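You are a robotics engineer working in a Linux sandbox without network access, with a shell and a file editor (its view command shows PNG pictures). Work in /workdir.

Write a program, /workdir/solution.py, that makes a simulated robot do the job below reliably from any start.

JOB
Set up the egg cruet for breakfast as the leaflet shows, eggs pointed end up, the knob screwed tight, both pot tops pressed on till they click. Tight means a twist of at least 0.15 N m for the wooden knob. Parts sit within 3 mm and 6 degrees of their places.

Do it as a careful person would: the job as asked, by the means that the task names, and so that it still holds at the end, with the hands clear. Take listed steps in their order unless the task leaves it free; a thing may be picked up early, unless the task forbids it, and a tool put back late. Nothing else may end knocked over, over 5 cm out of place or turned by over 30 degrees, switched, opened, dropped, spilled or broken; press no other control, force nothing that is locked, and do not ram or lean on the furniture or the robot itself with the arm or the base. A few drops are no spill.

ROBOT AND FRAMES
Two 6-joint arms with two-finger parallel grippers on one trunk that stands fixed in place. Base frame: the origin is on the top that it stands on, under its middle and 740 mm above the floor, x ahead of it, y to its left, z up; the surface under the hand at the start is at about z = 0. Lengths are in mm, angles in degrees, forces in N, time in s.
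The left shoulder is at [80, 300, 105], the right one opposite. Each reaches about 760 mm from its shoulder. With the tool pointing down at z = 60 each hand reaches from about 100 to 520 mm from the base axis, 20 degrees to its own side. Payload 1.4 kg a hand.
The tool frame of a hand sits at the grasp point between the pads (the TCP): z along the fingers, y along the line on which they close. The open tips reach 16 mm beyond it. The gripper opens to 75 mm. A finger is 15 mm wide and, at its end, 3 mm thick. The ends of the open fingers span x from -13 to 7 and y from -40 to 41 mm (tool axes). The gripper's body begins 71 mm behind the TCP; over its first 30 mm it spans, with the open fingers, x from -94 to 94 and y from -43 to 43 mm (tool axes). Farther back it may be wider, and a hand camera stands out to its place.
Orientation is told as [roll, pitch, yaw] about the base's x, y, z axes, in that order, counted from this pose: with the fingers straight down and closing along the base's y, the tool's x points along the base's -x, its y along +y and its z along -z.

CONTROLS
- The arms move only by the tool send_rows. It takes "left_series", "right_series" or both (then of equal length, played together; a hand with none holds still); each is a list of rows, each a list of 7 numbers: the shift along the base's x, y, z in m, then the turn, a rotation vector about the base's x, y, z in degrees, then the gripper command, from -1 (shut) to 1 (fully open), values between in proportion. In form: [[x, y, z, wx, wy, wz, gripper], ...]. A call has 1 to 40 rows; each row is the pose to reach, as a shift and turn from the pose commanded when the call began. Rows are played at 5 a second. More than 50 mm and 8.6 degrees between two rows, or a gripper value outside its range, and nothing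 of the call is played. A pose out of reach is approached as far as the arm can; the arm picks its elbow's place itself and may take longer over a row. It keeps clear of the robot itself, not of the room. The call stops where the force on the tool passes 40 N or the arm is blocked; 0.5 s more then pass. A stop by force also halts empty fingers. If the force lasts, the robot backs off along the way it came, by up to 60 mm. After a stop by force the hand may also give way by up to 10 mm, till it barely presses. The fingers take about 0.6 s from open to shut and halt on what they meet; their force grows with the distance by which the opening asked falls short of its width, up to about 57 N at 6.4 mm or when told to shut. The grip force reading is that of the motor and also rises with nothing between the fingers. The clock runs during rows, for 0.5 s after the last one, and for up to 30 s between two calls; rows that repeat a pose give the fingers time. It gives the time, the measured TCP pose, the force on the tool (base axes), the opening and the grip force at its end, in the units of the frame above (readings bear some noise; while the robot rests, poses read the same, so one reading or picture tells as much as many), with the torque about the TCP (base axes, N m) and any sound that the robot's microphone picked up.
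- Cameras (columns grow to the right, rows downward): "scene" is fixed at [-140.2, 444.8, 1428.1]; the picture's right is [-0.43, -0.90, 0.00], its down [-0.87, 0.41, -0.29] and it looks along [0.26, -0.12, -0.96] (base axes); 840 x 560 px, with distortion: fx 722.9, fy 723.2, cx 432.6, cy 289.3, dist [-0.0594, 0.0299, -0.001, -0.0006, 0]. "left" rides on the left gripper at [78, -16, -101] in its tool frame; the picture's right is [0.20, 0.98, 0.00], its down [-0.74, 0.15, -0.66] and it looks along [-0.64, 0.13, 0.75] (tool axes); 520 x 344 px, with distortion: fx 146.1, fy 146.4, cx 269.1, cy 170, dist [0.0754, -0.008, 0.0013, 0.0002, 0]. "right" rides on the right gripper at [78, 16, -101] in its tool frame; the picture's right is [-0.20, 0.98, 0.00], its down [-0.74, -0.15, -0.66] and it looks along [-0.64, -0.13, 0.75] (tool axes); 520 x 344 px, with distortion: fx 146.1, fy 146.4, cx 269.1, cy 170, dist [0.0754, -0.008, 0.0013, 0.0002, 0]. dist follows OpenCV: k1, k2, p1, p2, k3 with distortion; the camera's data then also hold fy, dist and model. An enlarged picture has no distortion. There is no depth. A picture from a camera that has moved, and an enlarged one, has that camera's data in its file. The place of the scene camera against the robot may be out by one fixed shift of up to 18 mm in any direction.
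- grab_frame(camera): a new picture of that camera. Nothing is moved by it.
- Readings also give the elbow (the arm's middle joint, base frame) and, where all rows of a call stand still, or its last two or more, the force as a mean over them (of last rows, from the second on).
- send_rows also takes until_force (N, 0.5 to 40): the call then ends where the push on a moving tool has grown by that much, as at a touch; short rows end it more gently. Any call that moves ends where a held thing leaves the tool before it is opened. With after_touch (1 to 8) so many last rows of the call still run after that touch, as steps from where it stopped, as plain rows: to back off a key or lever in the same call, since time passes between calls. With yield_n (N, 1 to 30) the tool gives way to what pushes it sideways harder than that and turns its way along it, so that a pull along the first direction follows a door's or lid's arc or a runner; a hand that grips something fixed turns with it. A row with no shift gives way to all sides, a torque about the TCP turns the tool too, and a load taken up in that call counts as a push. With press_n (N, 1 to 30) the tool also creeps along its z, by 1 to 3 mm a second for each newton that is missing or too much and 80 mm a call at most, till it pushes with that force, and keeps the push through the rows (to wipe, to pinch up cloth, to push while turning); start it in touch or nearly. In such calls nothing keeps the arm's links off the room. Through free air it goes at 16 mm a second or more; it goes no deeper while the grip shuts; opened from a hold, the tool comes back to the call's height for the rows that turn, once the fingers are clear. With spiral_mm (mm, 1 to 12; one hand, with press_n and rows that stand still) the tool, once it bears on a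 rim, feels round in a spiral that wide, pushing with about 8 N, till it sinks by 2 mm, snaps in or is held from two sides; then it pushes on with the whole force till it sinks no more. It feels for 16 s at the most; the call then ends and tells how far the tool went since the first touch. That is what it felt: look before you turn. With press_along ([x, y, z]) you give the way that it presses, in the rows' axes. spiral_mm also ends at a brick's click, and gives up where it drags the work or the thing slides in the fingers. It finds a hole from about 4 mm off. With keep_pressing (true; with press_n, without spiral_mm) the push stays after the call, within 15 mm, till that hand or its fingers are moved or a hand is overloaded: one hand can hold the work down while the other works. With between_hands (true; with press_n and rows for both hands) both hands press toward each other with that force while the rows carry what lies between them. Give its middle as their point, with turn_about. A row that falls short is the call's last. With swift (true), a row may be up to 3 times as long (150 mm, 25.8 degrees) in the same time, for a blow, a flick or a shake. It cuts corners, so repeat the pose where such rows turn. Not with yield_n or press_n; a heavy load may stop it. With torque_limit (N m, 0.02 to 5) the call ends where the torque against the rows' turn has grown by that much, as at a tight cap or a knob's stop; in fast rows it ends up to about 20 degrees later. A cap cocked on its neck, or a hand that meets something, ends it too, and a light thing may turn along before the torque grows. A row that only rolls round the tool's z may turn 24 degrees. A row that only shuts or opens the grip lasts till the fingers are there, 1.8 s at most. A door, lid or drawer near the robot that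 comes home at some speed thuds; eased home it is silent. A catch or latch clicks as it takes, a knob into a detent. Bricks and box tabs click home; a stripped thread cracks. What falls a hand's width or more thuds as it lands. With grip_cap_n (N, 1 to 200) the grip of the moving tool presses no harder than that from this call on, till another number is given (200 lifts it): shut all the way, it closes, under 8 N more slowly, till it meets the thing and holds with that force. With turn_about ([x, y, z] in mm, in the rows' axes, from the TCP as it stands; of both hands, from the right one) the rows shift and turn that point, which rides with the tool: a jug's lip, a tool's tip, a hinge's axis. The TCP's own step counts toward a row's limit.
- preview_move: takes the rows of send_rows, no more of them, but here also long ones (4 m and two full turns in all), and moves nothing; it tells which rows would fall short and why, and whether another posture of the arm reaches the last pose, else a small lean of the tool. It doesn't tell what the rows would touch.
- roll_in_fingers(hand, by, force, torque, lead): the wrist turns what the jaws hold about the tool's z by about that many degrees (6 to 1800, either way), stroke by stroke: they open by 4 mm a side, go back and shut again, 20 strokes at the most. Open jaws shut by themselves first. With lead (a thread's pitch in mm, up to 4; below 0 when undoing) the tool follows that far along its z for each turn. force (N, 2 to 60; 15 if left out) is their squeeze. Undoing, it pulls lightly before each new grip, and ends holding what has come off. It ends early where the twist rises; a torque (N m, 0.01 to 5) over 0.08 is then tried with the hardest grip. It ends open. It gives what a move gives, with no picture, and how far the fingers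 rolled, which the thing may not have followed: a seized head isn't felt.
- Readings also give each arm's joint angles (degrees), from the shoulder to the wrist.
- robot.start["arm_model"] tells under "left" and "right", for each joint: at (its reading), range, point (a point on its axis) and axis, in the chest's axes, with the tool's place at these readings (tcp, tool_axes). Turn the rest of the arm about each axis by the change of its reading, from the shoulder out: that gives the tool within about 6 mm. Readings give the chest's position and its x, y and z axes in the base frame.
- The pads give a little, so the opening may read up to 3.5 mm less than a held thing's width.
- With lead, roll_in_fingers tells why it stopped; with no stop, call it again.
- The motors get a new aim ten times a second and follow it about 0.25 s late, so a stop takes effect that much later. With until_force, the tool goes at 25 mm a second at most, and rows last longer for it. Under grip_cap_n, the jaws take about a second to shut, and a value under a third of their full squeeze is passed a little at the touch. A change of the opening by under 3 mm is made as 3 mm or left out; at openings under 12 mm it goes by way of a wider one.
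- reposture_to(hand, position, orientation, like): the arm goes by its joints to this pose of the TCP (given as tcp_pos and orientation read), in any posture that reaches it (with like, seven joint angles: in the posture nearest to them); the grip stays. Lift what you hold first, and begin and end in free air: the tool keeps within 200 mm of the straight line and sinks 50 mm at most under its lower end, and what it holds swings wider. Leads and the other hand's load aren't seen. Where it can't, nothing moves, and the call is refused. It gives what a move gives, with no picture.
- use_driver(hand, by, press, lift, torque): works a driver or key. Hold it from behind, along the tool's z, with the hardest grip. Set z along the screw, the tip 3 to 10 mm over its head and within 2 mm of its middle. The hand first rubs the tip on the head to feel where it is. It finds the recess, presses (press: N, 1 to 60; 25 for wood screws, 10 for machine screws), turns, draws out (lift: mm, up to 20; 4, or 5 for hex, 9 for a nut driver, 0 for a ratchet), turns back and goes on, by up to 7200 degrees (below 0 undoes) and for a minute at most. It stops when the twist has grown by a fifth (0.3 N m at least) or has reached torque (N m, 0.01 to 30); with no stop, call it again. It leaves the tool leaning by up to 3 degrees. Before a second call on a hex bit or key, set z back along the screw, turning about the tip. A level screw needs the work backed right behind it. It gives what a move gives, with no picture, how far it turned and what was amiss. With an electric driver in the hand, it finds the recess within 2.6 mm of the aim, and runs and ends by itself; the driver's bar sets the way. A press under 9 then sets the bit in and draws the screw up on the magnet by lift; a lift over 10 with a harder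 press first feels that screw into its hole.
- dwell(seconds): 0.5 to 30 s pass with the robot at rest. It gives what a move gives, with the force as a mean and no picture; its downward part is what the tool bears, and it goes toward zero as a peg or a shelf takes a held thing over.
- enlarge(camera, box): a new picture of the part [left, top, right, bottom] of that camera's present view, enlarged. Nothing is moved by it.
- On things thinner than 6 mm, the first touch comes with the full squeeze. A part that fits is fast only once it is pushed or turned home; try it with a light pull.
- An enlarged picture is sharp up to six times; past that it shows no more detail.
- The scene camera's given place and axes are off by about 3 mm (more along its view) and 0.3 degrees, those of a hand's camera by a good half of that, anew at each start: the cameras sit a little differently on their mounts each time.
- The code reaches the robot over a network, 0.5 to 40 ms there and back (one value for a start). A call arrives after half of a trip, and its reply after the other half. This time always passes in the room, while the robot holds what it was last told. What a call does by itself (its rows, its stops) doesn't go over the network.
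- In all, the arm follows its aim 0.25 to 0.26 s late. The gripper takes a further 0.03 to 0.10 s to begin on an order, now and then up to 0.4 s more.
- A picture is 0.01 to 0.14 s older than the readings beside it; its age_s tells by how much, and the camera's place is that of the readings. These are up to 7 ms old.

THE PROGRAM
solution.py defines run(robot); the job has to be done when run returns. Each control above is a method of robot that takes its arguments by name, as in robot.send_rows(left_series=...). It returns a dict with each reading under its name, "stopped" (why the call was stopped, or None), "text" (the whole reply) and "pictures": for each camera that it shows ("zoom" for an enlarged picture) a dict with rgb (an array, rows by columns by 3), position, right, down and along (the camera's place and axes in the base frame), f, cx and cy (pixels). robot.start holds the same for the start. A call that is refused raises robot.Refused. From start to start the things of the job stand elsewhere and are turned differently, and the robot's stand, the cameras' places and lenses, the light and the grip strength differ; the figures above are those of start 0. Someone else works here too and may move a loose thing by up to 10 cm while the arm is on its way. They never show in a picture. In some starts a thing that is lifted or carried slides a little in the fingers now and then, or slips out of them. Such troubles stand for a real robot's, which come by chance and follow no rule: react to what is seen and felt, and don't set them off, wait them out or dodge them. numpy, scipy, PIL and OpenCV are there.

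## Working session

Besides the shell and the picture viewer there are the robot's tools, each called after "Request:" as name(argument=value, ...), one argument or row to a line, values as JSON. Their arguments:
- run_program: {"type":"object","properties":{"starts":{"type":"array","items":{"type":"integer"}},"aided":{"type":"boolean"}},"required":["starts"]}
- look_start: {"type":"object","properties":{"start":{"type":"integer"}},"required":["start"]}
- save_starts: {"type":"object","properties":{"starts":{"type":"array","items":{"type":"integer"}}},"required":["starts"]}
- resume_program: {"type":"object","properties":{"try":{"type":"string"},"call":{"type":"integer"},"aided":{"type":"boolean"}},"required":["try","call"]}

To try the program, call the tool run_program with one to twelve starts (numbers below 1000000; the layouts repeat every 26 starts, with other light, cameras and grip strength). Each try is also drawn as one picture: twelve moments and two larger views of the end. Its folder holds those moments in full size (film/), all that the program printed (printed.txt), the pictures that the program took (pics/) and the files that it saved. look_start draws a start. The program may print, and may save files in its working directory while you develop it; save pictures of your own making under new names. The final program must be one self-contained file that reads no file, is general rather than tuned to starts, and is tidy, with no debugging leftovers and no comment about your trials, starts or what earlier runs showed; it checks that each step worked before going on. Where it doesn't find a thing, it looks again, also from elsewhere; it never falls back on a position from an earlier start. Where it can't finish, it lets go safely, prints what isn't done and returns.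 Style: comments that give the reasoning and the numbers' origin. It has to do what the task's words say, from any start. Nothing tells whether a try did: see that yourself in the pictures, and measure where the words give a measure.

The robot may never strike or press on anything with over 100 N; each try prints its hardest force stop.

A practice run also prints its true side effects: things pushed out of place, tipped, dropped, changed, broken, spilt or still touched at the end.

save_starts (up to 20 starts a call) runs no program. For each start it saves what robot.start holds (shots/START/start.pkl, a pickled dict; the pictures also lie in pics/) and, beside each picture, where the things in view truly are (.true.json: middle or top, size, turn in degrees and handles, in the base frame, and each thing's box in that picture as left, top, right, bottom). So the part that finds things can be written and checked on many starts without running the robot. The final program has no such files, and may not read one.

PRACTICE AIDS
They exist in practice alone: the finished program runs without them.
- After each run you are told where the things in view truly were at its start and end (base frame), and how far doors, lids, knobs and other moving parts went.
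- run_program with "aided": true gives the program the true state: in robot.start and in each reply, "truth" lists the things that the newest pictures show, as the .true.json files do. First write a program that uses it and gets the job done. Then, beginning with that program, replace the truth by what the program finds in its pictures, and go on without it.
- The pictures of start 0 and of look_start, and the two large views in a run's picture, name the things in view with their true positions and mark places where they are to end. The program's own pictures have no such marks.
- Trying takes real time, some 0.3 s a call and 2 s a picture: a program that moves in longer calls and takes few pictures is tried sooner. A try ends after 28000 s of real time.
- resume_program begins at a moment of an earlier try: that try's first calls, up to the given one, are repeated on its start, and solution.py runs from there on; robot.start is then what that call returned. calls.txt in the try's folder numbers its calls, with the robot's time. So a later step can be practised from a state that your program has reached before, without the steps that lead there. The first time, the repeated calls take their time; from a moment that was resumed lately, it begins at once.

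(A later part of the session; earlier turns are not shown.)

Request:
run_program(
  starts=[0,8,27,2,3,4,5,6,7,9,10,11],
  aided=true,
)

```text
start 0: the simulator could not run this start; take another

start 8: the program ran to its end; ended at 1910 s after 1223 calls; force stops 0; side effects: none; picture: runs/023_start8/film.png
truly, at the start (base frame, mm): cruet base middle [343.0, 218.0, 63.0], turned -88.0 degrees; column middle [430.0, 422.0, 45.0], turned -90.0 degrees; teal egg cup middle [21.0, 531.0, 23.0], turned -19.0 degrees; boiled egg middle [335.0, 592.0, 32.0], turned -90.0 degrees; teal egg cup middle [103.0, 457.0, 23.0], turned -173.0 degrees; boiled egg middle [335.0, 507.0, 32.0], turned -90.0 degrees; teal egg cup middle [240.0, 422.0, 27.0], turned -90.0 degrees; boiled egg middle [430.0, 592.0, 32.0], turned -90.0 degrees; teal egg cup middle [335.0, 422.0, 27.0], turned -90.0 degrees; boiled egg middle [430.0, 507.0, 32.0], turned -90.0 degrees; salt pot middle [350.0, -98.0, 31.0], turned -90.0 degrees; pepper pot middle [350.0, -164.0, 31.0], turned -90.0 degrees; spoon gallery middle [335.0, -5.0, 13.0], turned -78.0 degrees; egg spoon middle [440.0, 2.0, 61.0], turned -90.0 degrees; egg spoon middle [440.0, -48.0, 61.0], turned -90.0 degrees; egg spoon middle [440.0, -98.0, 61.0], turned -90.0 degrees
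truly, at the end (base frame, mm): cruet base middle [344.0, 218.0, 63.0], turned -88.0 degrees; column middle [344.0, 218.0, 55.0], turned -179.0 degrees; teal egg cup middle [295.0, 264.0, 37.0], turned -138.0 degrees; boiled egg middle [394.0, 171.0, 67.0], turned -178.0 degrees; teal egg cup middle [393.0, 171.0, 37.0], turned 158.0 degrees; boiled egg middle [295.0, 263.0, 67.0], turned -134.0 degrees; teal egg cup middle [390.0, 267.0, 37.0], turned -104.0 degrees; boiled egg middle [298.0, 167.0, 67.0], turned -178.0 degrees; teal egg cup middle [297.0, 168.0, 37.0], turned -89.0 degrees; boiled egg middle [391.0, 267.0, 67.0], turned -162.0 degrees; salt pot middle [341.0, 315.0, 41.0], turned -43.0 degrees; pepper pot middle [347.0, 120.0, 41.0], turned -59.0 degrees; spoon gallery middle [344.0, 217.0, 104.0], turned 2.0 degrees; egg spoon middle [343.0, 254.0, 83.0], turned -178.0 degrees; egg spoon middle [308.0, 216.0, 83.0], turned -91.0 degrees; egg spoon middle [345.0, 182.0, 83.0], turned 2.0 degrees
Setback: the egg does not go in
Setback: the egg does not go in
The cruet is set up.

start 27: the simulator could not run this start; take another

start 2: the simulator could not run this start; take another

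start 3: the simulator could not run this start; take another

start 4: the simulator could not run this start; take another

start 5: the simulator could not run this start; take another

start 6: the program ran to its end; ended at 692 s after 407 calls; force stops 0; side effects: none; picture: runs/023_start6/film.png
truly, at the start (base frame, mm): cruet base middle [266.0, 90.0, 63.0], turned 6.0 degrees; column middle [406.0, 271.0, 45.0], turned -90.0 degrees; boiled egg middle [312.0, 441.0, 32.0], turned -90.0 degrees; teal egg cup middle [187.0, 362.0, 27.0], turned 103.0 degrees; boiled egg middle [312.0, 356.0, 32.0], turned -90.0 degrees; teal egg cup middle [216.0, 272.0, 27.0], turned -90.0 degrees; boiled egg middle [407.0, 441.0, 32.0], turned -90.0 degrees; teal egg cup middle [311.0, 271.0, 27.0], turned -90.0 degrees; boiled egg middle [407.0, 356.0, 32.0], turned -90.0 degrees; salt pot middle [350.0, -248.0, 31.0], turned -90.0 degrees; pepper pot middle [350.0, -314.0, 31.0], turned -90.0 degrees; spoon gallery middle [335.0, -155.0, 13.0], turned -78.0 degrees; egg spoon middle [440.0, -148.0, 61.0], turned -90.0 degrees; egg spoon middle [440.0, -198.0, 61.0], turned -90.0 degrees; egg spoon middle [440.0, -248.0, 61.0], turned -90.0 degrees; egg spoon middle [440.0, -298.0, 61.0], turned -90.0 degrees
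truly, at the end (base frame, mm): cruet base middle [266.0, 90.0, 63.0], turned 6.0 degrees; column middle [266.0, 89.0, 55.0], turned -99.0 degrees; teal egg cup middle [223.0, 36.0, 37.0], turned 156.0 degrees; boiled egg middle [312.0, 441.0, 32.0], turned -90.0 degrees; teal egg cup middle [214.0, 132.0, 37.0], turned 95.0 degrees; boiled egg middle [312.0, 356.0, 32.0], turned -90.0 degrees; teal egg cup middle [318.0, 46.0, 37.0], turned -54.0 degrees; boiled egg middle [407.0, 441.0, 32.0], turned -90.0 degrees; teal egg cup middle [309.0, 142.0, 37.0], turned -113.0 degrees; boiled egg middle [407.0, 356.0, 32.0], turned -90.0 degrees; salt pot middle [169.0, 80.0, 41.0], turned -24.0 degrees; pepper pot middle [363.0, 100.0, 41.0], turned -40.0 degrees; spoon gallery middle [335.0, -155.0, 13.0], turned -78.0 degrees; egg spoon middle [440.0, -148.0, 61.0], turned -90.0 degrees; egg spoon middle [440.0, -198.0, 61.0], turned -90.0 degrees; egg spoon middle [440.0, -248.0, 61.0], turned -90.0 degrees
Setback: the gold is not where it was
Setback: the cup is not where it was
Setback: the silver is not where it was
Setback: the silver is not where it was
Setback: the silver is not where it was
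Setback: the silver is not where it was
Setback: the silver is not where it was
Setback: the silver is not where it was
Setback: the silver is not where it was
Setback: the silver is not where it was
Not done: 1 x silver, 1 x gold, 4 x egg, 1 x gallery, 1 x knob, 4 x spoon

start 7: the simulator could not run this start; take another

start 9: the simulator could not run this start; take another

start 10: the simulator could not run this start; take another

start 11: the program ran to its end; ended at 771 s after 511 calls; force stops 0; side effects: none; picture: runs/023_start11/film.png
truly, at the start (base frame, mm): cruet base middle [360.0, 114.0, 63.0], turned -80.0 degrees; column middle [430.0, 322.0, 45.0], turned -90.0 degrees; teal egg cup middle [64.0, 471.0, 23.0], turned -55.0 degrees; boiled egg middle [335.0, 492.0, 32.0], turned -90.0 degrees; teal egg cup middle [270.0, 393.0, 27.0], turned -73.0 degrees; boiled egg middle [335.0, 407.0, 32.0], turned -90.0 degrees; teal egg cup middle [240.0, 322.0, 27.0], turned -90.0 degrees; boiled egg middle [430.0, 492.0, 32.0], turned -90.0 degrees; teal egg cup middle [335.0, 322.0, 27.0], turned -90.0 degrees; boiled egg middle [430.0, 407.0, 32.0], turned -90.0 degrees; salt pot middle [364.0, -198.0, 31.0], turned -89.0 degrees; pepper pot middle [364.0, -264.0, 31.0], turned -89.0 degrees; spoon gallery middle [348.0, -106.0, 13.0], turned -77.0 degrees; egg spoon middle [453.0, -98.0, 61.0], turned -89.0 degrees; egg spoon middle [453.0, -148.0, 61.0], turned -89.0 degrees; egg spoon middle [454.0, -198.0, 61.0], turned -89.0 degrees
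truly, at the end (base frame, mm): cruet base middle [360.0, 114.0, 63.0], turned -80.0 degrees; column middle [360.0, 114.0, 55.0], turned -155.0 degrees; teal egg cup middle [415.0, 75.0, 37.0], turned 131.0 degrees; boiled egg middle [304.0, 153.0, 67.0], turned -170.0 degrees; teal egg cup middle [399.0, 169.0, 37.0], turned -94.0 degrees; boiled egg middle [335.0, 407.0, 32.0], turned -90.0 degrees; teal egg cup middle [304.0, 154.0, 37.0], turned -170.0 degrees; boiled egg middle [415.0, 74.0, 67.0], turned -81.0 degrees; teal egg cup middle [320.0, 59.0, 37.0], turned 174.0 degrees; boiled egg middle [430.0, 407.0, 32.0], turned -90.0 degrees; salt pot middle [343.0, 210.0, 41.0], turned -51.0 degrees; pepper pot middle [376.0, 18.0, 41.0], turned -50.0 degrees; spoon gallery middle [348.0, -106.0, 13.0], turned -77.0 degrees; egg spoon middle [453.0, -98.0, 61.0], turned -89.0 degrees; egg spoon middle [453.0, -148.0, 61.0], turned -89.0 degrees; egg spoon middle [454.0, -198.0, 61.0], turned -89.0 degrees
Setback: the left hand was stopped on its way: stopped in row 6 (left hand): the held thing left the tool; the commanded pose is now the measured one
Setback: the cup has slipped
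CRASH
```

```bash
cd /workdir && ls runs | tail -20 && wc -l src/*.py && for s in 6 11 8; do echo == $s; grep -E "PLACED|TROUBLE|LOST|!!|SHAKEN|SLID|Traceback|Error" runs/023_start$s/say.txt | cut -c1-220 | head -60; done
```

```text
019_start16
020_start16
021_start27
021_start8
022_start0
022_start16
022_start27
022_start8
023_start0
023_start10
023_start11
023_start2
023_start27
023_start3
023_start4
023_start5
023_start6
023_start7
023_start8
023_start9
  134 src/a_kin.py
  255 src/b_shapes.py
  210 src/c_vision.py
  166 src/d_arm.py
  101 src/e_scene.py
  323 src/f_bench.py
  176 src/g_plan.py
  117 src/h_scout.py
  359 src/i_job.py
 1841 total
== 6
52 LOST gold [335.12 496.86   0.  ] 0.03 64.0
52 TROUBLE the gold is not where it was
99   PLACED column 0.67 457.0 [ 0.43 -0.55 -0.1 ] 0.22 -0.0
103 LOST cup [299.17 272.34   4.  ] 0.04 486.0
103 TROUBLE the cup is not where it was
143   PLACED cup 0.77 532.0 [-0.11 -0.22  0.25] 0.42 -0.0
173   PLACED cup 0.78 530.0 [-0.2  -0.48  0.41] 0.3 0.0
197   PLACED cup 0.77 532.0 [-0.47 -0.27  0.3 ] 0.24 -0.0
230   PLACED cup 0.75 513.0 [0.15 0.01 0.32] 0.29 -0.0
261   PLACED salt 0.77 207.0 [ 0.43  0.88 -0.26] 0.19 0.0
291   PLACED pepper 0.69 213.0 [ 1.24  1.18 -0.82] 1.19 0.01
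296 LOST silver [ 306.54 -708.65   16.  ] 0.27 134.0
296 TROUBLE the silver is not where it was
313 LOST silver [ 326.53 -707.93   16.  ] 0.26 113.0
313 TROUBLE the silver is not where it was
332 LOST silver [ 300.21 -700.67   16.  ] 0.25 146.0
332 TROUBLE the silver is not where it was
349 LOST silver [ 319.12 -709.31   16.  ] 0.25 117.0
349 TROUBLE the silver is not where it was
367 LOST silver [ 299.06 -700.68   16.  ] 0.25 146.0
367 TROUBLE the silver is not where it was
385 LOST silver [ 290.93 -707.75   16.  ] 0.28 119.0
385 TROUBLE the silver is not where it was
393 LOST silver [ 277.35 -693.62   16.  ] 0.17 183.0
393 TROUBLE the silver is not where it was
405 LOST silver [ 340.4  -654.44   16.  ] 0.28 173.0
405 TROUBLE the silver is not where it was
== 11
24 LOST nest [343.01 396.93   4.  ] 0.29 93.0
84   PLACED column 0.54 398.0 [ 1.12 -0.43 -0.73] 0.55 0.0
117   PLACED cup 0.64 526.0 [-0.32 -0.32  0.6 ] 0.86 0.0
148   PLACED cup 0.67 521.0 [-0.05 -0.49  0.23] 0.49 0.0
152 LOST nest [441.68 390.95   4.  ] 0.19 103.0
163   !! left stopped in row 6 (left hand): the held thing left the tool; the commanded pose is now the measured one None 28.3 [ 1.  -0.5  0.7]
163 TROUBLE the left hand was stopped on its way: stopped in row 6 (left hand): the held thing left the tool; the commanded pose is now the measured one
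168 TROUBLE the cup has slipped
168 LOST cup [416.67  61.59  39.79] 0.12 325.0
212   held 0.31 0.71 SLID [-0.74 -2.01  2.12  2.98  0.06 -0.02] 47.2
230   PLACED cup 0.65 500.0 [ 0.23 -0.04 -0.44] 0.54 -0.0
262   PLACED cup 0.65 526.0 [-0.65 -0.51  0.22] 0.41 0.0
291   PLACED salt 0.69 229.0 [-0.21 -0.28  0.48] 0.51 0.0
330   PLACED pepper 0.54 205.0 [ 0.79  0.89 -0.49] 1.53 -0.0
362   !! left None snap 30.0 [-2.9  2.5 15.6]
367   PLACED silver 0.72 142.0 [ 0.14 -0.08  0.07] 0.37 0.0
399   sink -11.07 4.72 [1.  1.9 6.2] SHAKEN
402   held 0.37 0.74 SLID [ 0.78  0.05 -0.43 -0.46  4.97 -0.01] 30.4
415   sink -11.86 5.45 [1.1 0.3 6.1] SHAKEN
432   !! right None snap 30.2 [-1.4 -0.3 12.2]
437   PLACED gold 0.78 140.0 [-2.48 -1.55 -0.5 ] 0.25 0.0
480   PLACED egg 0.77 134.0 [-1.02 -1.06  0.34] 0.34 -0.0
497   held 0.04 0.64 SLID [1.43 0.06 0.7  0.05 0.12 0.  ] 40.3
511   PLACED egg 0.7 146.0 [-0.25 -0.64 -0.13] 1.48 0.0
511 Traceback (most recent call last):
ValueError: min() iterable argument is empty
== 8
97   PLACED column 0.63 433.0 [0.68 0.56 0.67] 0.62 0.0
132   PLACED cup 0.71 519.0 [ 0.07 -0.76  0.18] 0.47 -0.0
164   PLACED cup 0.75 523.0 [ 0.66 -0.13  0.04] 0.31 0.0
199   PLACED cup 0.79 517.0 [-0.29 -0.16  0.37] 0.23 0.0
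232   PLACED cup 0.78 524.0 [ 0.27 -0.37  0.16] 0.31 -0.0
264   PLACED salt 0.76 210.0 [ 0.35 -0.19  0.33] 0.16 0.0
298   PLACED pepper 0.59 215.0 [ 1.66  1.22 -0.57] 0.86 -0.0
334   !! left None snap 31.1 [-2.2  0.3 12.2]
339   PLACED silver 0.87 139.0 [ 0.13  0.01 -0.21] 0.35 0.0
372   !! left None snap 30.3 [-1.   0.2 12. ]
377   PLACED gold 0.87 139.0 [-0.1   0.03  0.05] 0.75 0.0
404   sink -7.93 2.54 [3.3 0.3 7.2] SHAKEN
421   sink -7.16 2.61 [ 5.1 -0.5  6.9] SHAKEN
438   sink -6.79 2.71 [4.4 0.2 6.9] SHAKEN
442 TROUBLE the egg does not go in
467   sink -9.39 2.46 [ 2.3 -0.6  8.3] SHAKEN
484   sink -8.15 2.79 [ 2.7 -2.   4.1] SHAKEN
499   sink -8.48 2.43 [ 2.2 -0.5  5.2] SHAKEN
503 TROUBLE the egg does not go in
519   sink -5.42 2.45 [ 1.4 -0.7  5. ] SHAKEN
547   PLACED egg 0.8 158.0 [ 0.73 -0.53 -0.06] 0.52 0.0
581   PLACED egg 0.79 159.0 [ 0.9  -0.19 -0.16] 0.51 0.0
636   PLACED egg 0.78 166.0 [ 1.02 -0.65  0.01] 0.44 0.01
682   PLACED egg 0.79 157.0 [ 0.55 -0.78  0.08] 0.19 -0.0
716   PLACED gallery 0.66 989.0 [-0.13 -0.3   0.4 ] 0.13 -0.0
757   PLACED knob 0.71 165.0 [ 0.19  0.05 -0.05] 0.72 0.0
940   !! left stopped in row 3 (left hand): the torque grew by the amount asked; the commanded pose is now the measured one None 24.1 [-1.9  0.7  0.4]
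950   !! left stopped in row 8 (left hand): the torque grew by the amount asked; the commanded pose is now the measured one None 24.1 [ 0.4  0.5 -0.7]
994   PLACED spoon 0.54 409.0 [ 0.61 -1.58  1.58] 0.74 -0.82
1037   PLACED spoon 0.73 83.0 [-0.84 -0.8   2.39] 1.05 -1.25
1072   sink 61.25 73.14 [-0.2 -1.4  4.9] SHAKEN
1075   held 0.29 0.56 SLID [ 4.22  1.62 -3.05 -0.54  3.06  1.39] 21.1
1098   PLACED spoon 0.55 401.0 [ 0.31 -0.39  0.08] 0.8 -0.92
1129   PLACED spoon 0.59 368.0 [ 0.98 -0.61 -0.81] 1.09 0.88
1182   PLACED spoon 0.53 402.0 [0.38 0.04 0.85] 0.76 -3.0
1221   PLACED spoon 0.58 422.0 [-0.91 -0.76  0.96] 0.43 0.79
```

```bash
cd /workdir && cat src/a_kin.py src/b_shapes.py
```

```text
import collections
import copy
import functools
import itertools

import cv2
import numpy as np
from numpy.linalg import inv, norm
from scipy import linalg, ndimage
from scipy.sparse.csgraph import dijkstra
from scipy.spatial import ConvexHull, cKDTree
from scipy.spatial.transform import Rotation

# ---------------------------------------------------------------- poses and kinematics

X, Y, Z = np.eye(3)
SIDE = {"left": 1.0, "right": -1.0}


class Trouble(Exception):
    """A step did not go as planned."""


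class Lost(Trouble):
    """The pictures do not show what was expected."""


def rot(vector):
    """Rotation matrices of rotation vectors in degrees."""
    vector = np.radians(np.asarray(vector, float))
    return Rotation.from_rotvec(vector.reshape(-1, 3)).as_matrix().reshape(vector.shape + (3,))


def rotvec(matrix):
    vector = Rotation.from_matrix(matrix[..., :3, :3].reshape(-1, 3, 3)).as_rotvec()
    return np.degrees(vector).reshape(matrix.shape[:-2] + (3,))


def unit(v):
    v = np.asarray(v, float)
    return v / np.maximum(norm(v, axis=-1, keepdims=True), 1e-12)


def wrap(angle, period=360.0):
    return (angle + period / 2) % period - period / 2


def grid(*axes):
    return np.stack(np.meshgrid(*axes, indexing="ij"), -1).reshape(-1, len(axes)).astype(float)


def frame(p=(0, 0, 0), R=np.eye(3)):
    """4 x 4 poses; like most helpers here it takes one or a whole stack."""
    p = np.asarray(p, float)
    pose = np.zeros(np.broadcast_shapes(p.shape[:-1], R.shape[:-2]) + (4, 4))
    pose[..., :3, :3], pose[..., :3, 3], pose[..., 3, 3] = R, p, 1.0
    return pose


def turn(axis, angle):
    return frame(R=rot(np.multiply.outer(angle, axis)))


def shift(axis, length):
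    return frame(np.multiply.outer(length, axis))


def carry(pose, points):
    return np.asarray(points, float) @ pose[..., :3, :3].swapaxes(-1, -2) + pose[..., None, :3, 3]


def change(start, end):
    """Shift and rotation vector from one pose to another, in base axes."""
    return np.concatenate([end[..., :3, 3] - start[..., :3, 3], rotvec(end @ inv(start))], -1)


def moved(pose, by):
    return frame(pose[..., :3, 3] + by[..., :3], rot(by[..., 3:]) @ pose[..., :3, :3])


def yaw_of(pose):
    return np.degrees(np.arctan2(-pose[..., 0, 1], pose[..., 1, 1]))


def tilt_of(pose):
    return np.degrees(np.arccos(np.clip(pose[..., 2, 2], -1, 1)))


FINGERS_DOWN = turn(Y, 180.0)


def aim(heading, lean):
    """Jaws closing level; the fingers point down and by `lean` toward the heading."""
    return turn(Z, heading) @ turn(Y, -np.asarray(lean)) @ FINGERS_DOWN


# From robot.start["arm_model"]: the way from joint to joint with upper arm upright, forearm level and
# fingers down; each joint's axis, its angle in that posture, and its range.
LINKS = np.array([(0, 0, 105), (20, 0, 0), (0, 0, 264), (245, 0, 60), (0, 0, -74), (0, 0, 0), (-44, 0, -166.25)])
AXES = np.array([Z, Y, Y, Y, X, Z])
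SQUARE = np.array([0, 0, 90, 90, 0, 0])
LOW, HIGH = np.array([-148, -88, 2, -88, -88, -118]), np.array([148, 118, 175, 88, 88, 118])
UPPER, FORE, DROP = norm(LINKS[2:5], axis=1)
FORE_BEND = np.degrees(np.arctan2(LINKS[3, 2], LINKS[3, 0]))


def chain(q):
    """Poses of the six joints and then of the tool, from the arm's foot."""
    poses = [np.eye(4)]
    for k in range(6):
        poses.append(poses[-1] @ frame(LINKS[k]) @ turn(AXES[k], q[..., k] - SQUARE[k]))
    return poses[1:] + [poses[-1] @ frame(LINKS[6]) @ FINGERS_DOWN]


def joints_for(tool):
    """The inverse of `chain`, elbow up; a pose out of reach gives a stretched elbow."""
    wrist = tool @ inv(frame(LINKS[6]) @ FINGERS_DOWN)
    x, y, z = np.moveaxis(wrist[..., :3, 3] - LINKS[0], -1, 0)
    swing = np.arctan2(y, x)
    M = turn(Z, -np.degrees(swing)) @ wrist
    pitch, roll = np.arctan2(M[..., 0, 2], M[..., 2, 2]), np.arctan2(M[..., 1, 0], M[..., 1, 1])
    tilt = np.arcsin(np.clip(-M[..., 1, 2], -1, 1))
    r, z = np.hypot(x, y) - LINKS[1, 0] + DROP * np.sin(pitch), z + DROP * np.cos(pitch)
    bend = np.arccos(np.clip((r * r + z * z - UPPER ** 2 - FORE ** 2) / (2 * UPPER * FORE), -1, 1))
    shoulder = np.arctan2(r, z) - np.arctan2(FORE * np.sin(bend), UPPER + FORE * np.cos(bend))
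    elbow = bend + np.radians(FORE_BEND)
    return np.degrees(np.stack([swing, shoulder, elbow, np.pi + pitch - shoulder - elbow, tilt, roll], -1))


def slack(q):
    """Degrees left to the nearest joint stop, or to the nearly stretched elbow."""
    return np.minimum(np.minimum(q - LOW, HIGH - q).min(-1), (q[..., 2] - FORE_BEND - 10.0) / 3)


# ---------------------------------------------------------------- shapes

class Solid:
    """An (r, z) outline swept round the z axis, round a rectangle (`core`), or with mitred corners.

    The outline runs anticlockwise: out along the bottom, up the side, in along the top.
    """

    def __init__(self, outline, core=(0.0, 0.0), mitred=False, at=(0, 0, 0), axes=np.eye(3), crease=40.0):
        self.outline = np.array(outline, float)
        self.core, self.mitred, self.crease = np.array(core, float), mitred, crease
        self.at, self.inverse = np.array(at, float), inv(axes)
        corners = np.array([[1, 1], [-1, 1], [-1, -1], [1, -1]], float)
        if mitred:
            centres, spokes = corners * self.core, corners
        else:
            quarter = np.linspace(0, np.pi / 2, 18, endpoint=bool(self.core.any()))
            angles = np.concatenate([quarter + k * np.pi / 2 for k in range(4)])
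            centres, spokes = np.repeat(corners * self.core, 18, axis=0), np.c_[np.cos(angles), np.sin(angles)]
        r, z = self.outline.T
        xy = centres + r[:, None, None] * spokes
        mesh = np.dstack([xy, np.repeat(z[:, None], len(spokes), 1)]) @ np.transpose(axes) + self.at
        dr, dz = (np.roll(self.outline, -1, 0) - self.outline).T
        out = unit(spokes + np.roll(spokes, -1, 0))
        normal = unit(np.dstack([dz[:, None, None] * out, np.repeat(-dr[:, None], len(out), 1)]) @ self.inverse)
        ring = np.repeat((r > 0)[:, None], len(out), 1)
        meridian = ring | np.roll(ring, -1, 0)
        a = np.r_[mesh[ring], mesh[meridian]]
        b = np.r_[np.roll(mesh, -1, 1)[ring], np.roll(mesh, -1, 0)[meridian]]
        n1 = np.r_[normal[ring], normal[meridian]]
        n2 = np.r_[np.roll(normal, 1, 0)[ring], np.roll(normal, 1, 1)[meridian]]
        bend = np.degrees(np.arccos(np.clip((n1 * n2).sum(1), -1, 1)))
        pieces = np.ceil(norm(b - a, axis=1) / 9.7).astype(int) * (bend > 0.01)
        i = np.repeat(np.arange(len(a)), pieces)
        self.step = (b - a)[i] / pieces[i, None]
        self.start = a[i] + self.step * (np.arange(len(i)) - np.repeat(np.cumsum(pieces) - pieces, pieces))[:, None]
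        self.n1, self.n2, self.sharp = n1[i], n2[i], bend[i] > crease
        self.low, self.high = mesh.min((0, 1)), mesh.max((0, 1))
        self.table = None

    def carried(self, pose):
        return Solid(self.outline, self.core, self.mitred, carry(pose, [self.at])[0], pose[:3, :3] @ inv(self.inverse), self.crease)

    def edges(self, eye):
        """Indices of the edge pieces that are outline or a visible crease from `eye`."""
        sight = eye - self.start
        front1, front2 = (sight * self.n1).sum(1) > 0, (sight * self.n2).sum(1) > 0
        return np.flatnonzero((front1 != front2) | (self.sharp & front1))

    def distance(self, points):
        """Signed distance, read from a table over (r, z) with 0.2 mm cells."""
        if self.table is None:
            self.z0 = self.outline[:, 1].min() - 4.0
            size = ((self.outline.max(0) + 4.0 - [0, self.z0]) * 5).astype(int)
            mask = np.zeros(size[::-1], np.uint8)
            cv2.fillPoly(mask, [np.round((self.outline - [0, self.z0]) * 5).astype(np.int32)], 1)
            self.table = (ndimage.distance_transform_edt(1 - mask) - np.maximum(ndimage.distance_transform_edt(mask) - 1, 0)) / 5
        p = (points - self.at) @ self.inverse.T
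        x, y = np.maximum(np.abs(p[..., 0]) - self.core[0], 0), np.maximum(np.abs(p[..., 1]) - self.core[1], 0)
        r, z = (np.maximum(x, y) if self.mitred else np.hypot(x, y)) * 5, (p[..., 2] - self.z0) * 5
        ri, zi = np.minimum(r, self.table.shape[1] - 1), np.clip(z, 0, self.table.shape[0] - 1)
        return self.table[(zi + 0.5).astype(int), (ri + 0.5).astype(int)] + np.hypot(r - ri, z - zi) / 5


class Hull:
    """A convex solid that only hides things or gets in their way."""

    def __init__(self, points):
        self.points = np.array(points, float)
        self.planes = np.unique(ConvexHull(self.points).equations.round(6), axis=0)
        self.low, self.high = self.points.min(0), self.points.max(0)

    def distance(self, points):
        return (points @ self.planes[:, :3].T + self.planes[:, 3]).max(-1)


def box(half_x, half_y, z0, z1, **more):
    r = min(half_x, half_y)
    return Solid([(0, z0), (r, z0), (r, z1), (0, z1)], (half_x - r, half_y - r), True, **more)


def blocked(solid, points, eye, margin):
    """Which sight lines from `points` to `eye` pass through the solid, grown by `margin`."""
    ray = eye - points
    ray[ray == 0] = 1e-9
    grow = max(margin, 0.0)
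    t1, t2 = (solid.low - grow - points) / ray, (solid.high + grow - points) / ray
    enter, leave = np.maximum(np.minimum(t1, t2).max(1), 0), np.minimum(np.maximum(t1, t2).min(1), 1)
    hit = leave > enter
    if hit.any():
        t = enter[hit, None] + (leave - enter)[hit, None] * np.linspace(0.02, 0.98, 28)
        hit[hit] = solid.distance(points[hit, None] + t[..., None] * ray[hit, None]).min(1) < margin
    return hit


class Thing:
    """Solids with a pose. `doubt` is how far that may be off: x, y, z in mm, then the turns in degrees."""

    def __init__(self, kind, pose=np.eye(4), doubt=(0.0,) * 6, solids=None, margin=-0.3, name=None):
        self.kind, self.name, self.pose = kind, name or kind, pose
        self.doubt, self.margin = np.array(doubt, float), margin
        self.solids = solids or SHAPES.get(kind)
        self.parent = self.seat = None
        self.score, self.count, self.colour, self.known = 0.0, 0, np.zeros(3), True

    @property
    def p(self):
        return self.pose[:3, 3]

    @property
    def R(self):
        return self.pose[:3, :3]

    @property
    def root(self):
        """The lowest thing of the stack that this one sits in."""
        return self.seat.host.root if self.seat else self

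    def local(self, points):
        return (points - self.p) @ self.R

    def world(self, points):
        return np.asarray(points, float) @ self.R.T + self.p

    def hides(self, points, eye):
        points, eye = self.local(points), self.local(eye)
        return np.any([blocked(s, points, eye, self.margin) for s in self.solids], axis=0)

    def distance(self, points):
        points = self.local(points)
        return np.min([s.distance(points) for s in self.solids], axis=0)

    def skin(self, spacing):
        return np.concatenate([skin(s, spacing) for s in self.solids])


class Seat:
    """A place for a part, fixed to a host; the last `depth` mm of the way into it are guided."""

    def __init__(self, host, local, depth=0.0):
        self.host, self.local, self.depth = host, local, depth

    def __eq__(self, other):
        return other is not None and self.host is other.host and np.allclose(self.local, other.local)

    @property
    def pose(self):
        return self.host.pose @ self.local


@functools.lru_cache(maxsize=200)
def skin(solid, spacing):
    """Points on a solid's surface, about `spacing` apart."""
    fine = min(spacing, max(1.5, (solid.high - solid.low).min() / 12))
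    points = grid(*[np.linspace(a, b, int((b - a) / fine) + 2) for a, b in zip(solid.low, solid.high)])
    depth = -solid.distance(points)
    points = points[(depth > -0.5) & (depth < fine)]
    return points[np.unique(np.round(points / spacing), axis=0, return_index=True)[1]] if spacing > fine else points


def egg_outline():
    s = np.sin(np.radians(np.linspace(-90, 90, 37)))
    return np.c_[20.68 * np.sqrt(1 - s * s) * (1 - 0.11 * s), 27.5 * (1 + s)]


# All sizes were measured in enlarged pictures of the parts. Each part's frame is under its middle, z up.
PLATE, RING_X, PEG_XY, ROD_TOP, SLOT_X, COLLAR, TRAY_FLOOR = 14.0, 98.0, 48.0, 125.0, 36.0, 72.0, 4.0
KNOB_HOME = 113.0  # over the table: plate 14, column 82, gallery 17
SHAPES = {
    "base": [Solid([(0, 8), (45.5, 8), (45.5, 14.3), (44, 15.3), (42.5, 14.3), (42.5, PLATE), (0, PLATE)], (79, 34), crease=80),
             box(3.75, 3.75, PLATE, 111.4),
             Solid([(0, 111.4), (2.85, 111.4), (2.85, ROD_TOP - 1), (1.85, ROD_TOP), (0, ROD_TOP)], crease=80)]
    + [Solid([(16.5, PLATE), (19.7, PLATE), (19.7, 23.2), (16.5, 23.2)], at=(x, 0, 0)) for x in (RING_X, -RING_X)]
    + [Solid([(0, PLATE), (3.5, PLATE), (3.5, 25.8), (2.3, 27), (0, 27)], at=p) for p in PEG_XY * grid((1, -1), (1, -1), 0)],
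    "tray": [Solid([(0, 0), (10.6, 0), (12.4, 9.2), (10.9, 10.4), (9.4, 9.2), (8.4, 5.5), (6.4, TRAY_FLOOR), (0, TRAY_FLOOR)],
                   (137.7, 117.7), crease=89)],
    "column": [Solid([(5.8, 0), (15, 0), (15, 3), (8.8, 8.3), (8.8, 37.7), (12.1, 40.5), (8.8, 48), (8.8, 75.9), (11, 82), (5.8, 82)],
                     crease=20)],
    "cup": [Solid([(0, 0), (16.8, 0), (16.8, 3.1), (7.65, 9), (7.65, 19.5), (16.1, 26.7), (22.2, 33), (23.9, 41), (24.25, 45),
                   (21.3, 45), (19, 34), (11, 27), (0, 27)], crease=70)],
    "egg": [Solid(egg_outline())],
    "nest": [Solid([(13.7, 0), (16.2, 0), (22.5, 11.7), (19.4, 11.7)])],
    "pot": [Solid([(0, 0), (15, 0), (16, 1), (16, 45), (15, 46), (12, 46), (12, 52.8), (10.8, 54), (0, 54)], crease=60)],
    "top": [Solid([(0, 0), (16, 0), (16, 12.7), (14.5, 15.85), (9, 19.4), (0, 20)], crease=70)],
    "knob": [Solid([(0, 0), (8.9, 0), (8.9, 13.7), (12.85, 16.1), (12.85, 26.8), (12.5, 27.8), (3.4, 35.2), (0, 35.2)], crease=85)],
    "gallery": [box(42.5, 9, 0, 6), box(9, 42.5, 0, 6), Solid([(4.1, 0), (10.55, 0), (10.55, 17), (4.1, 17)], mitred=True)]
    + [Solid([(2.67, 5.95), (2.68, 5.95), (2.67, 6)], (0, 2.33), True, SLOT_X * R[:, 0], R, 179)
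       for R in rot(np.outer(range(0, 360, 90), Z))],
    "block": [box(10.9, 94.8, 0, 75.8)],
    "spoon": [Solid([(0, 0), (10.6, 0), (10.6, 1.2), (8, 3.8), (4, 5.5), (0, 6)], at=(-2.75, 0, 89.7),
                    axes=np.array([[0, 0, 1], [1, 0, 0], [0, 1.49, 0]]), crease=70),
              box(1.6, 7.4, COLLAR, COLLAR + 3.5),
              Solid([(0, 0), (1.7, 0), (3.2, 4.5), (3.2, COLLAR), (0, COLLAR)], mitred=True, axes=np.diag([0.41, 1, 1]))]
    # The handle's tip is small but must find the slot, so it is listed thrice more to weigh in the fit.
    + [Solid([(0, 0), (1.7, 0), (3.2, 4.5), (0, 12)], mitred=True, axes=np.diag([0.41, 1, 1]), crease=179)] * 3,
    "leaflet": [box(1.5, 210.4, 0, 302.5)],
    "stand": [Solid([(0, 0), (55, 0), (55, 45), (42, 45), (42, 90), (0, 90)]), box(55, 70, 470, 690, at=(-110, 0, 0)),
              Solid([(0, 0), (22, 0), (22, 430), (0, 430)], at=(0, 0, 70), axes=rot(-19 * Y))]
    + [box(35, 100, 0, 3, at=(60, y, 0)) for y in (300, -300)]
    + [Solid([(0, 0), (38, 0), (38, 70), (50, 70), (50, 145), (0, 145)], at=(60, y, 0)) for y in (300, -300)],
}

# A finger's sections along the tool's z: z, then x from and to, then y from and to, counted out from the pad.
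FINGER = np.array([(16, -5, 4, 0, 3), (-8, -19, 8, 0, 6.5), (-24, -36, 9.5, 0.8, 11), (-40, -55, 11, 1.5, 18), (-62, -95, 12, 3, 27)])
PALM = [Hull(grid((-95, 14), (-44, 44), (-62, -100))), Hull(grid((-78, -10), (-34, 34), (-100, -200)))]
LENS = Hull(grid((68, 98), (-32, 32), (-90, -125)))


def fingertips(width):
    """The last 40 mm of both fingers as they look in a picture, in the tool's frame."""
    return [Thing("finger", frame((1.21, side * (width / 2 + 1.33), 14.46)),
                  solids=[Solid([(0, -39.5), (4.47, -39.5), (1.39, 0), (0, 0)], (-0.612, 0), True,
                                axes=np.array([[6.88, 0, 0.542], [0, 1, -0.1085 * side], [0, 0, 1]]), crease=179)])
            for side in (1, -1)]


def hand_solids(width):
    return PALM + [Hull([(x, side * (width / 2 + y), row[0]) for row in pair for x in row[1:3] for y in row[3:]])
                   for side in (1, -1) for pair in zip(FINGER, FINGER[1:])]


@functools.lru_cache(maxsize=None)
def hand_points(width):
    """Points on the hand, close together near the tips, for finding what it would touch."""
    points = []
    for z in (16, 11, 5, -2, -10, -18, -27, -36, -45, -54, -62):
        x0, x1, y0, y1 = (np.interp(-z, -FINGER[:, 0], column) for column in FINGER.T[1:])
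        sides = np.outer((1, -1), (width / 2 + y0, width / 2 + y1)).ravel()
        points.append(grid(np.linspace(x0, x1, int((x1 - x0) / 12) + 2), sides, z))
    return np.concatenate(points + [skin(PALM[0], 20.0), skin(PALM[1], 30.0), skin(LENS, 18.0), LENS.points, PALM[0].points])


class Relief:
    """The height of everything on the table. The hand always comes from above, so that is all it must know."""

    CELL, CORNER, SIZE = 2.0, np.array([-500.0, -1000.0]), (700, 1000)

    def __init__(self, things):
        self.maps = {0: np.zeros(self.SIZE, np.float32)}
        for thing in things:
            points = thing.world(thing.skin(1.5))
            np.maximum.at(self.maps[0], self.cells(points), points[:, 2].astype(np.float32))

    def cells(self, points):
        cell = np.clip(((points[..., :2] - self.CORNER) / self.CELL + 0.5).astype(int), 0, np.array(self.SIZE) - 1)
        return cell[..., 0], cell[..., 1]

    def gap(self, points, margin):
        """How high each point is over the highest thing within `margin` of it."""
        if margin not in self.maps:
            disc = cv2.getStructuringElement(cv2.MORPH_ELLIPSE, (2 * int(margin / self.CELL) + 1,) * 2)
            self.maps[margin] = cv2.dilate(self.maps[0], disc)
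        return points[..., 2] - self.maps[margin][self.cells(points)]
```

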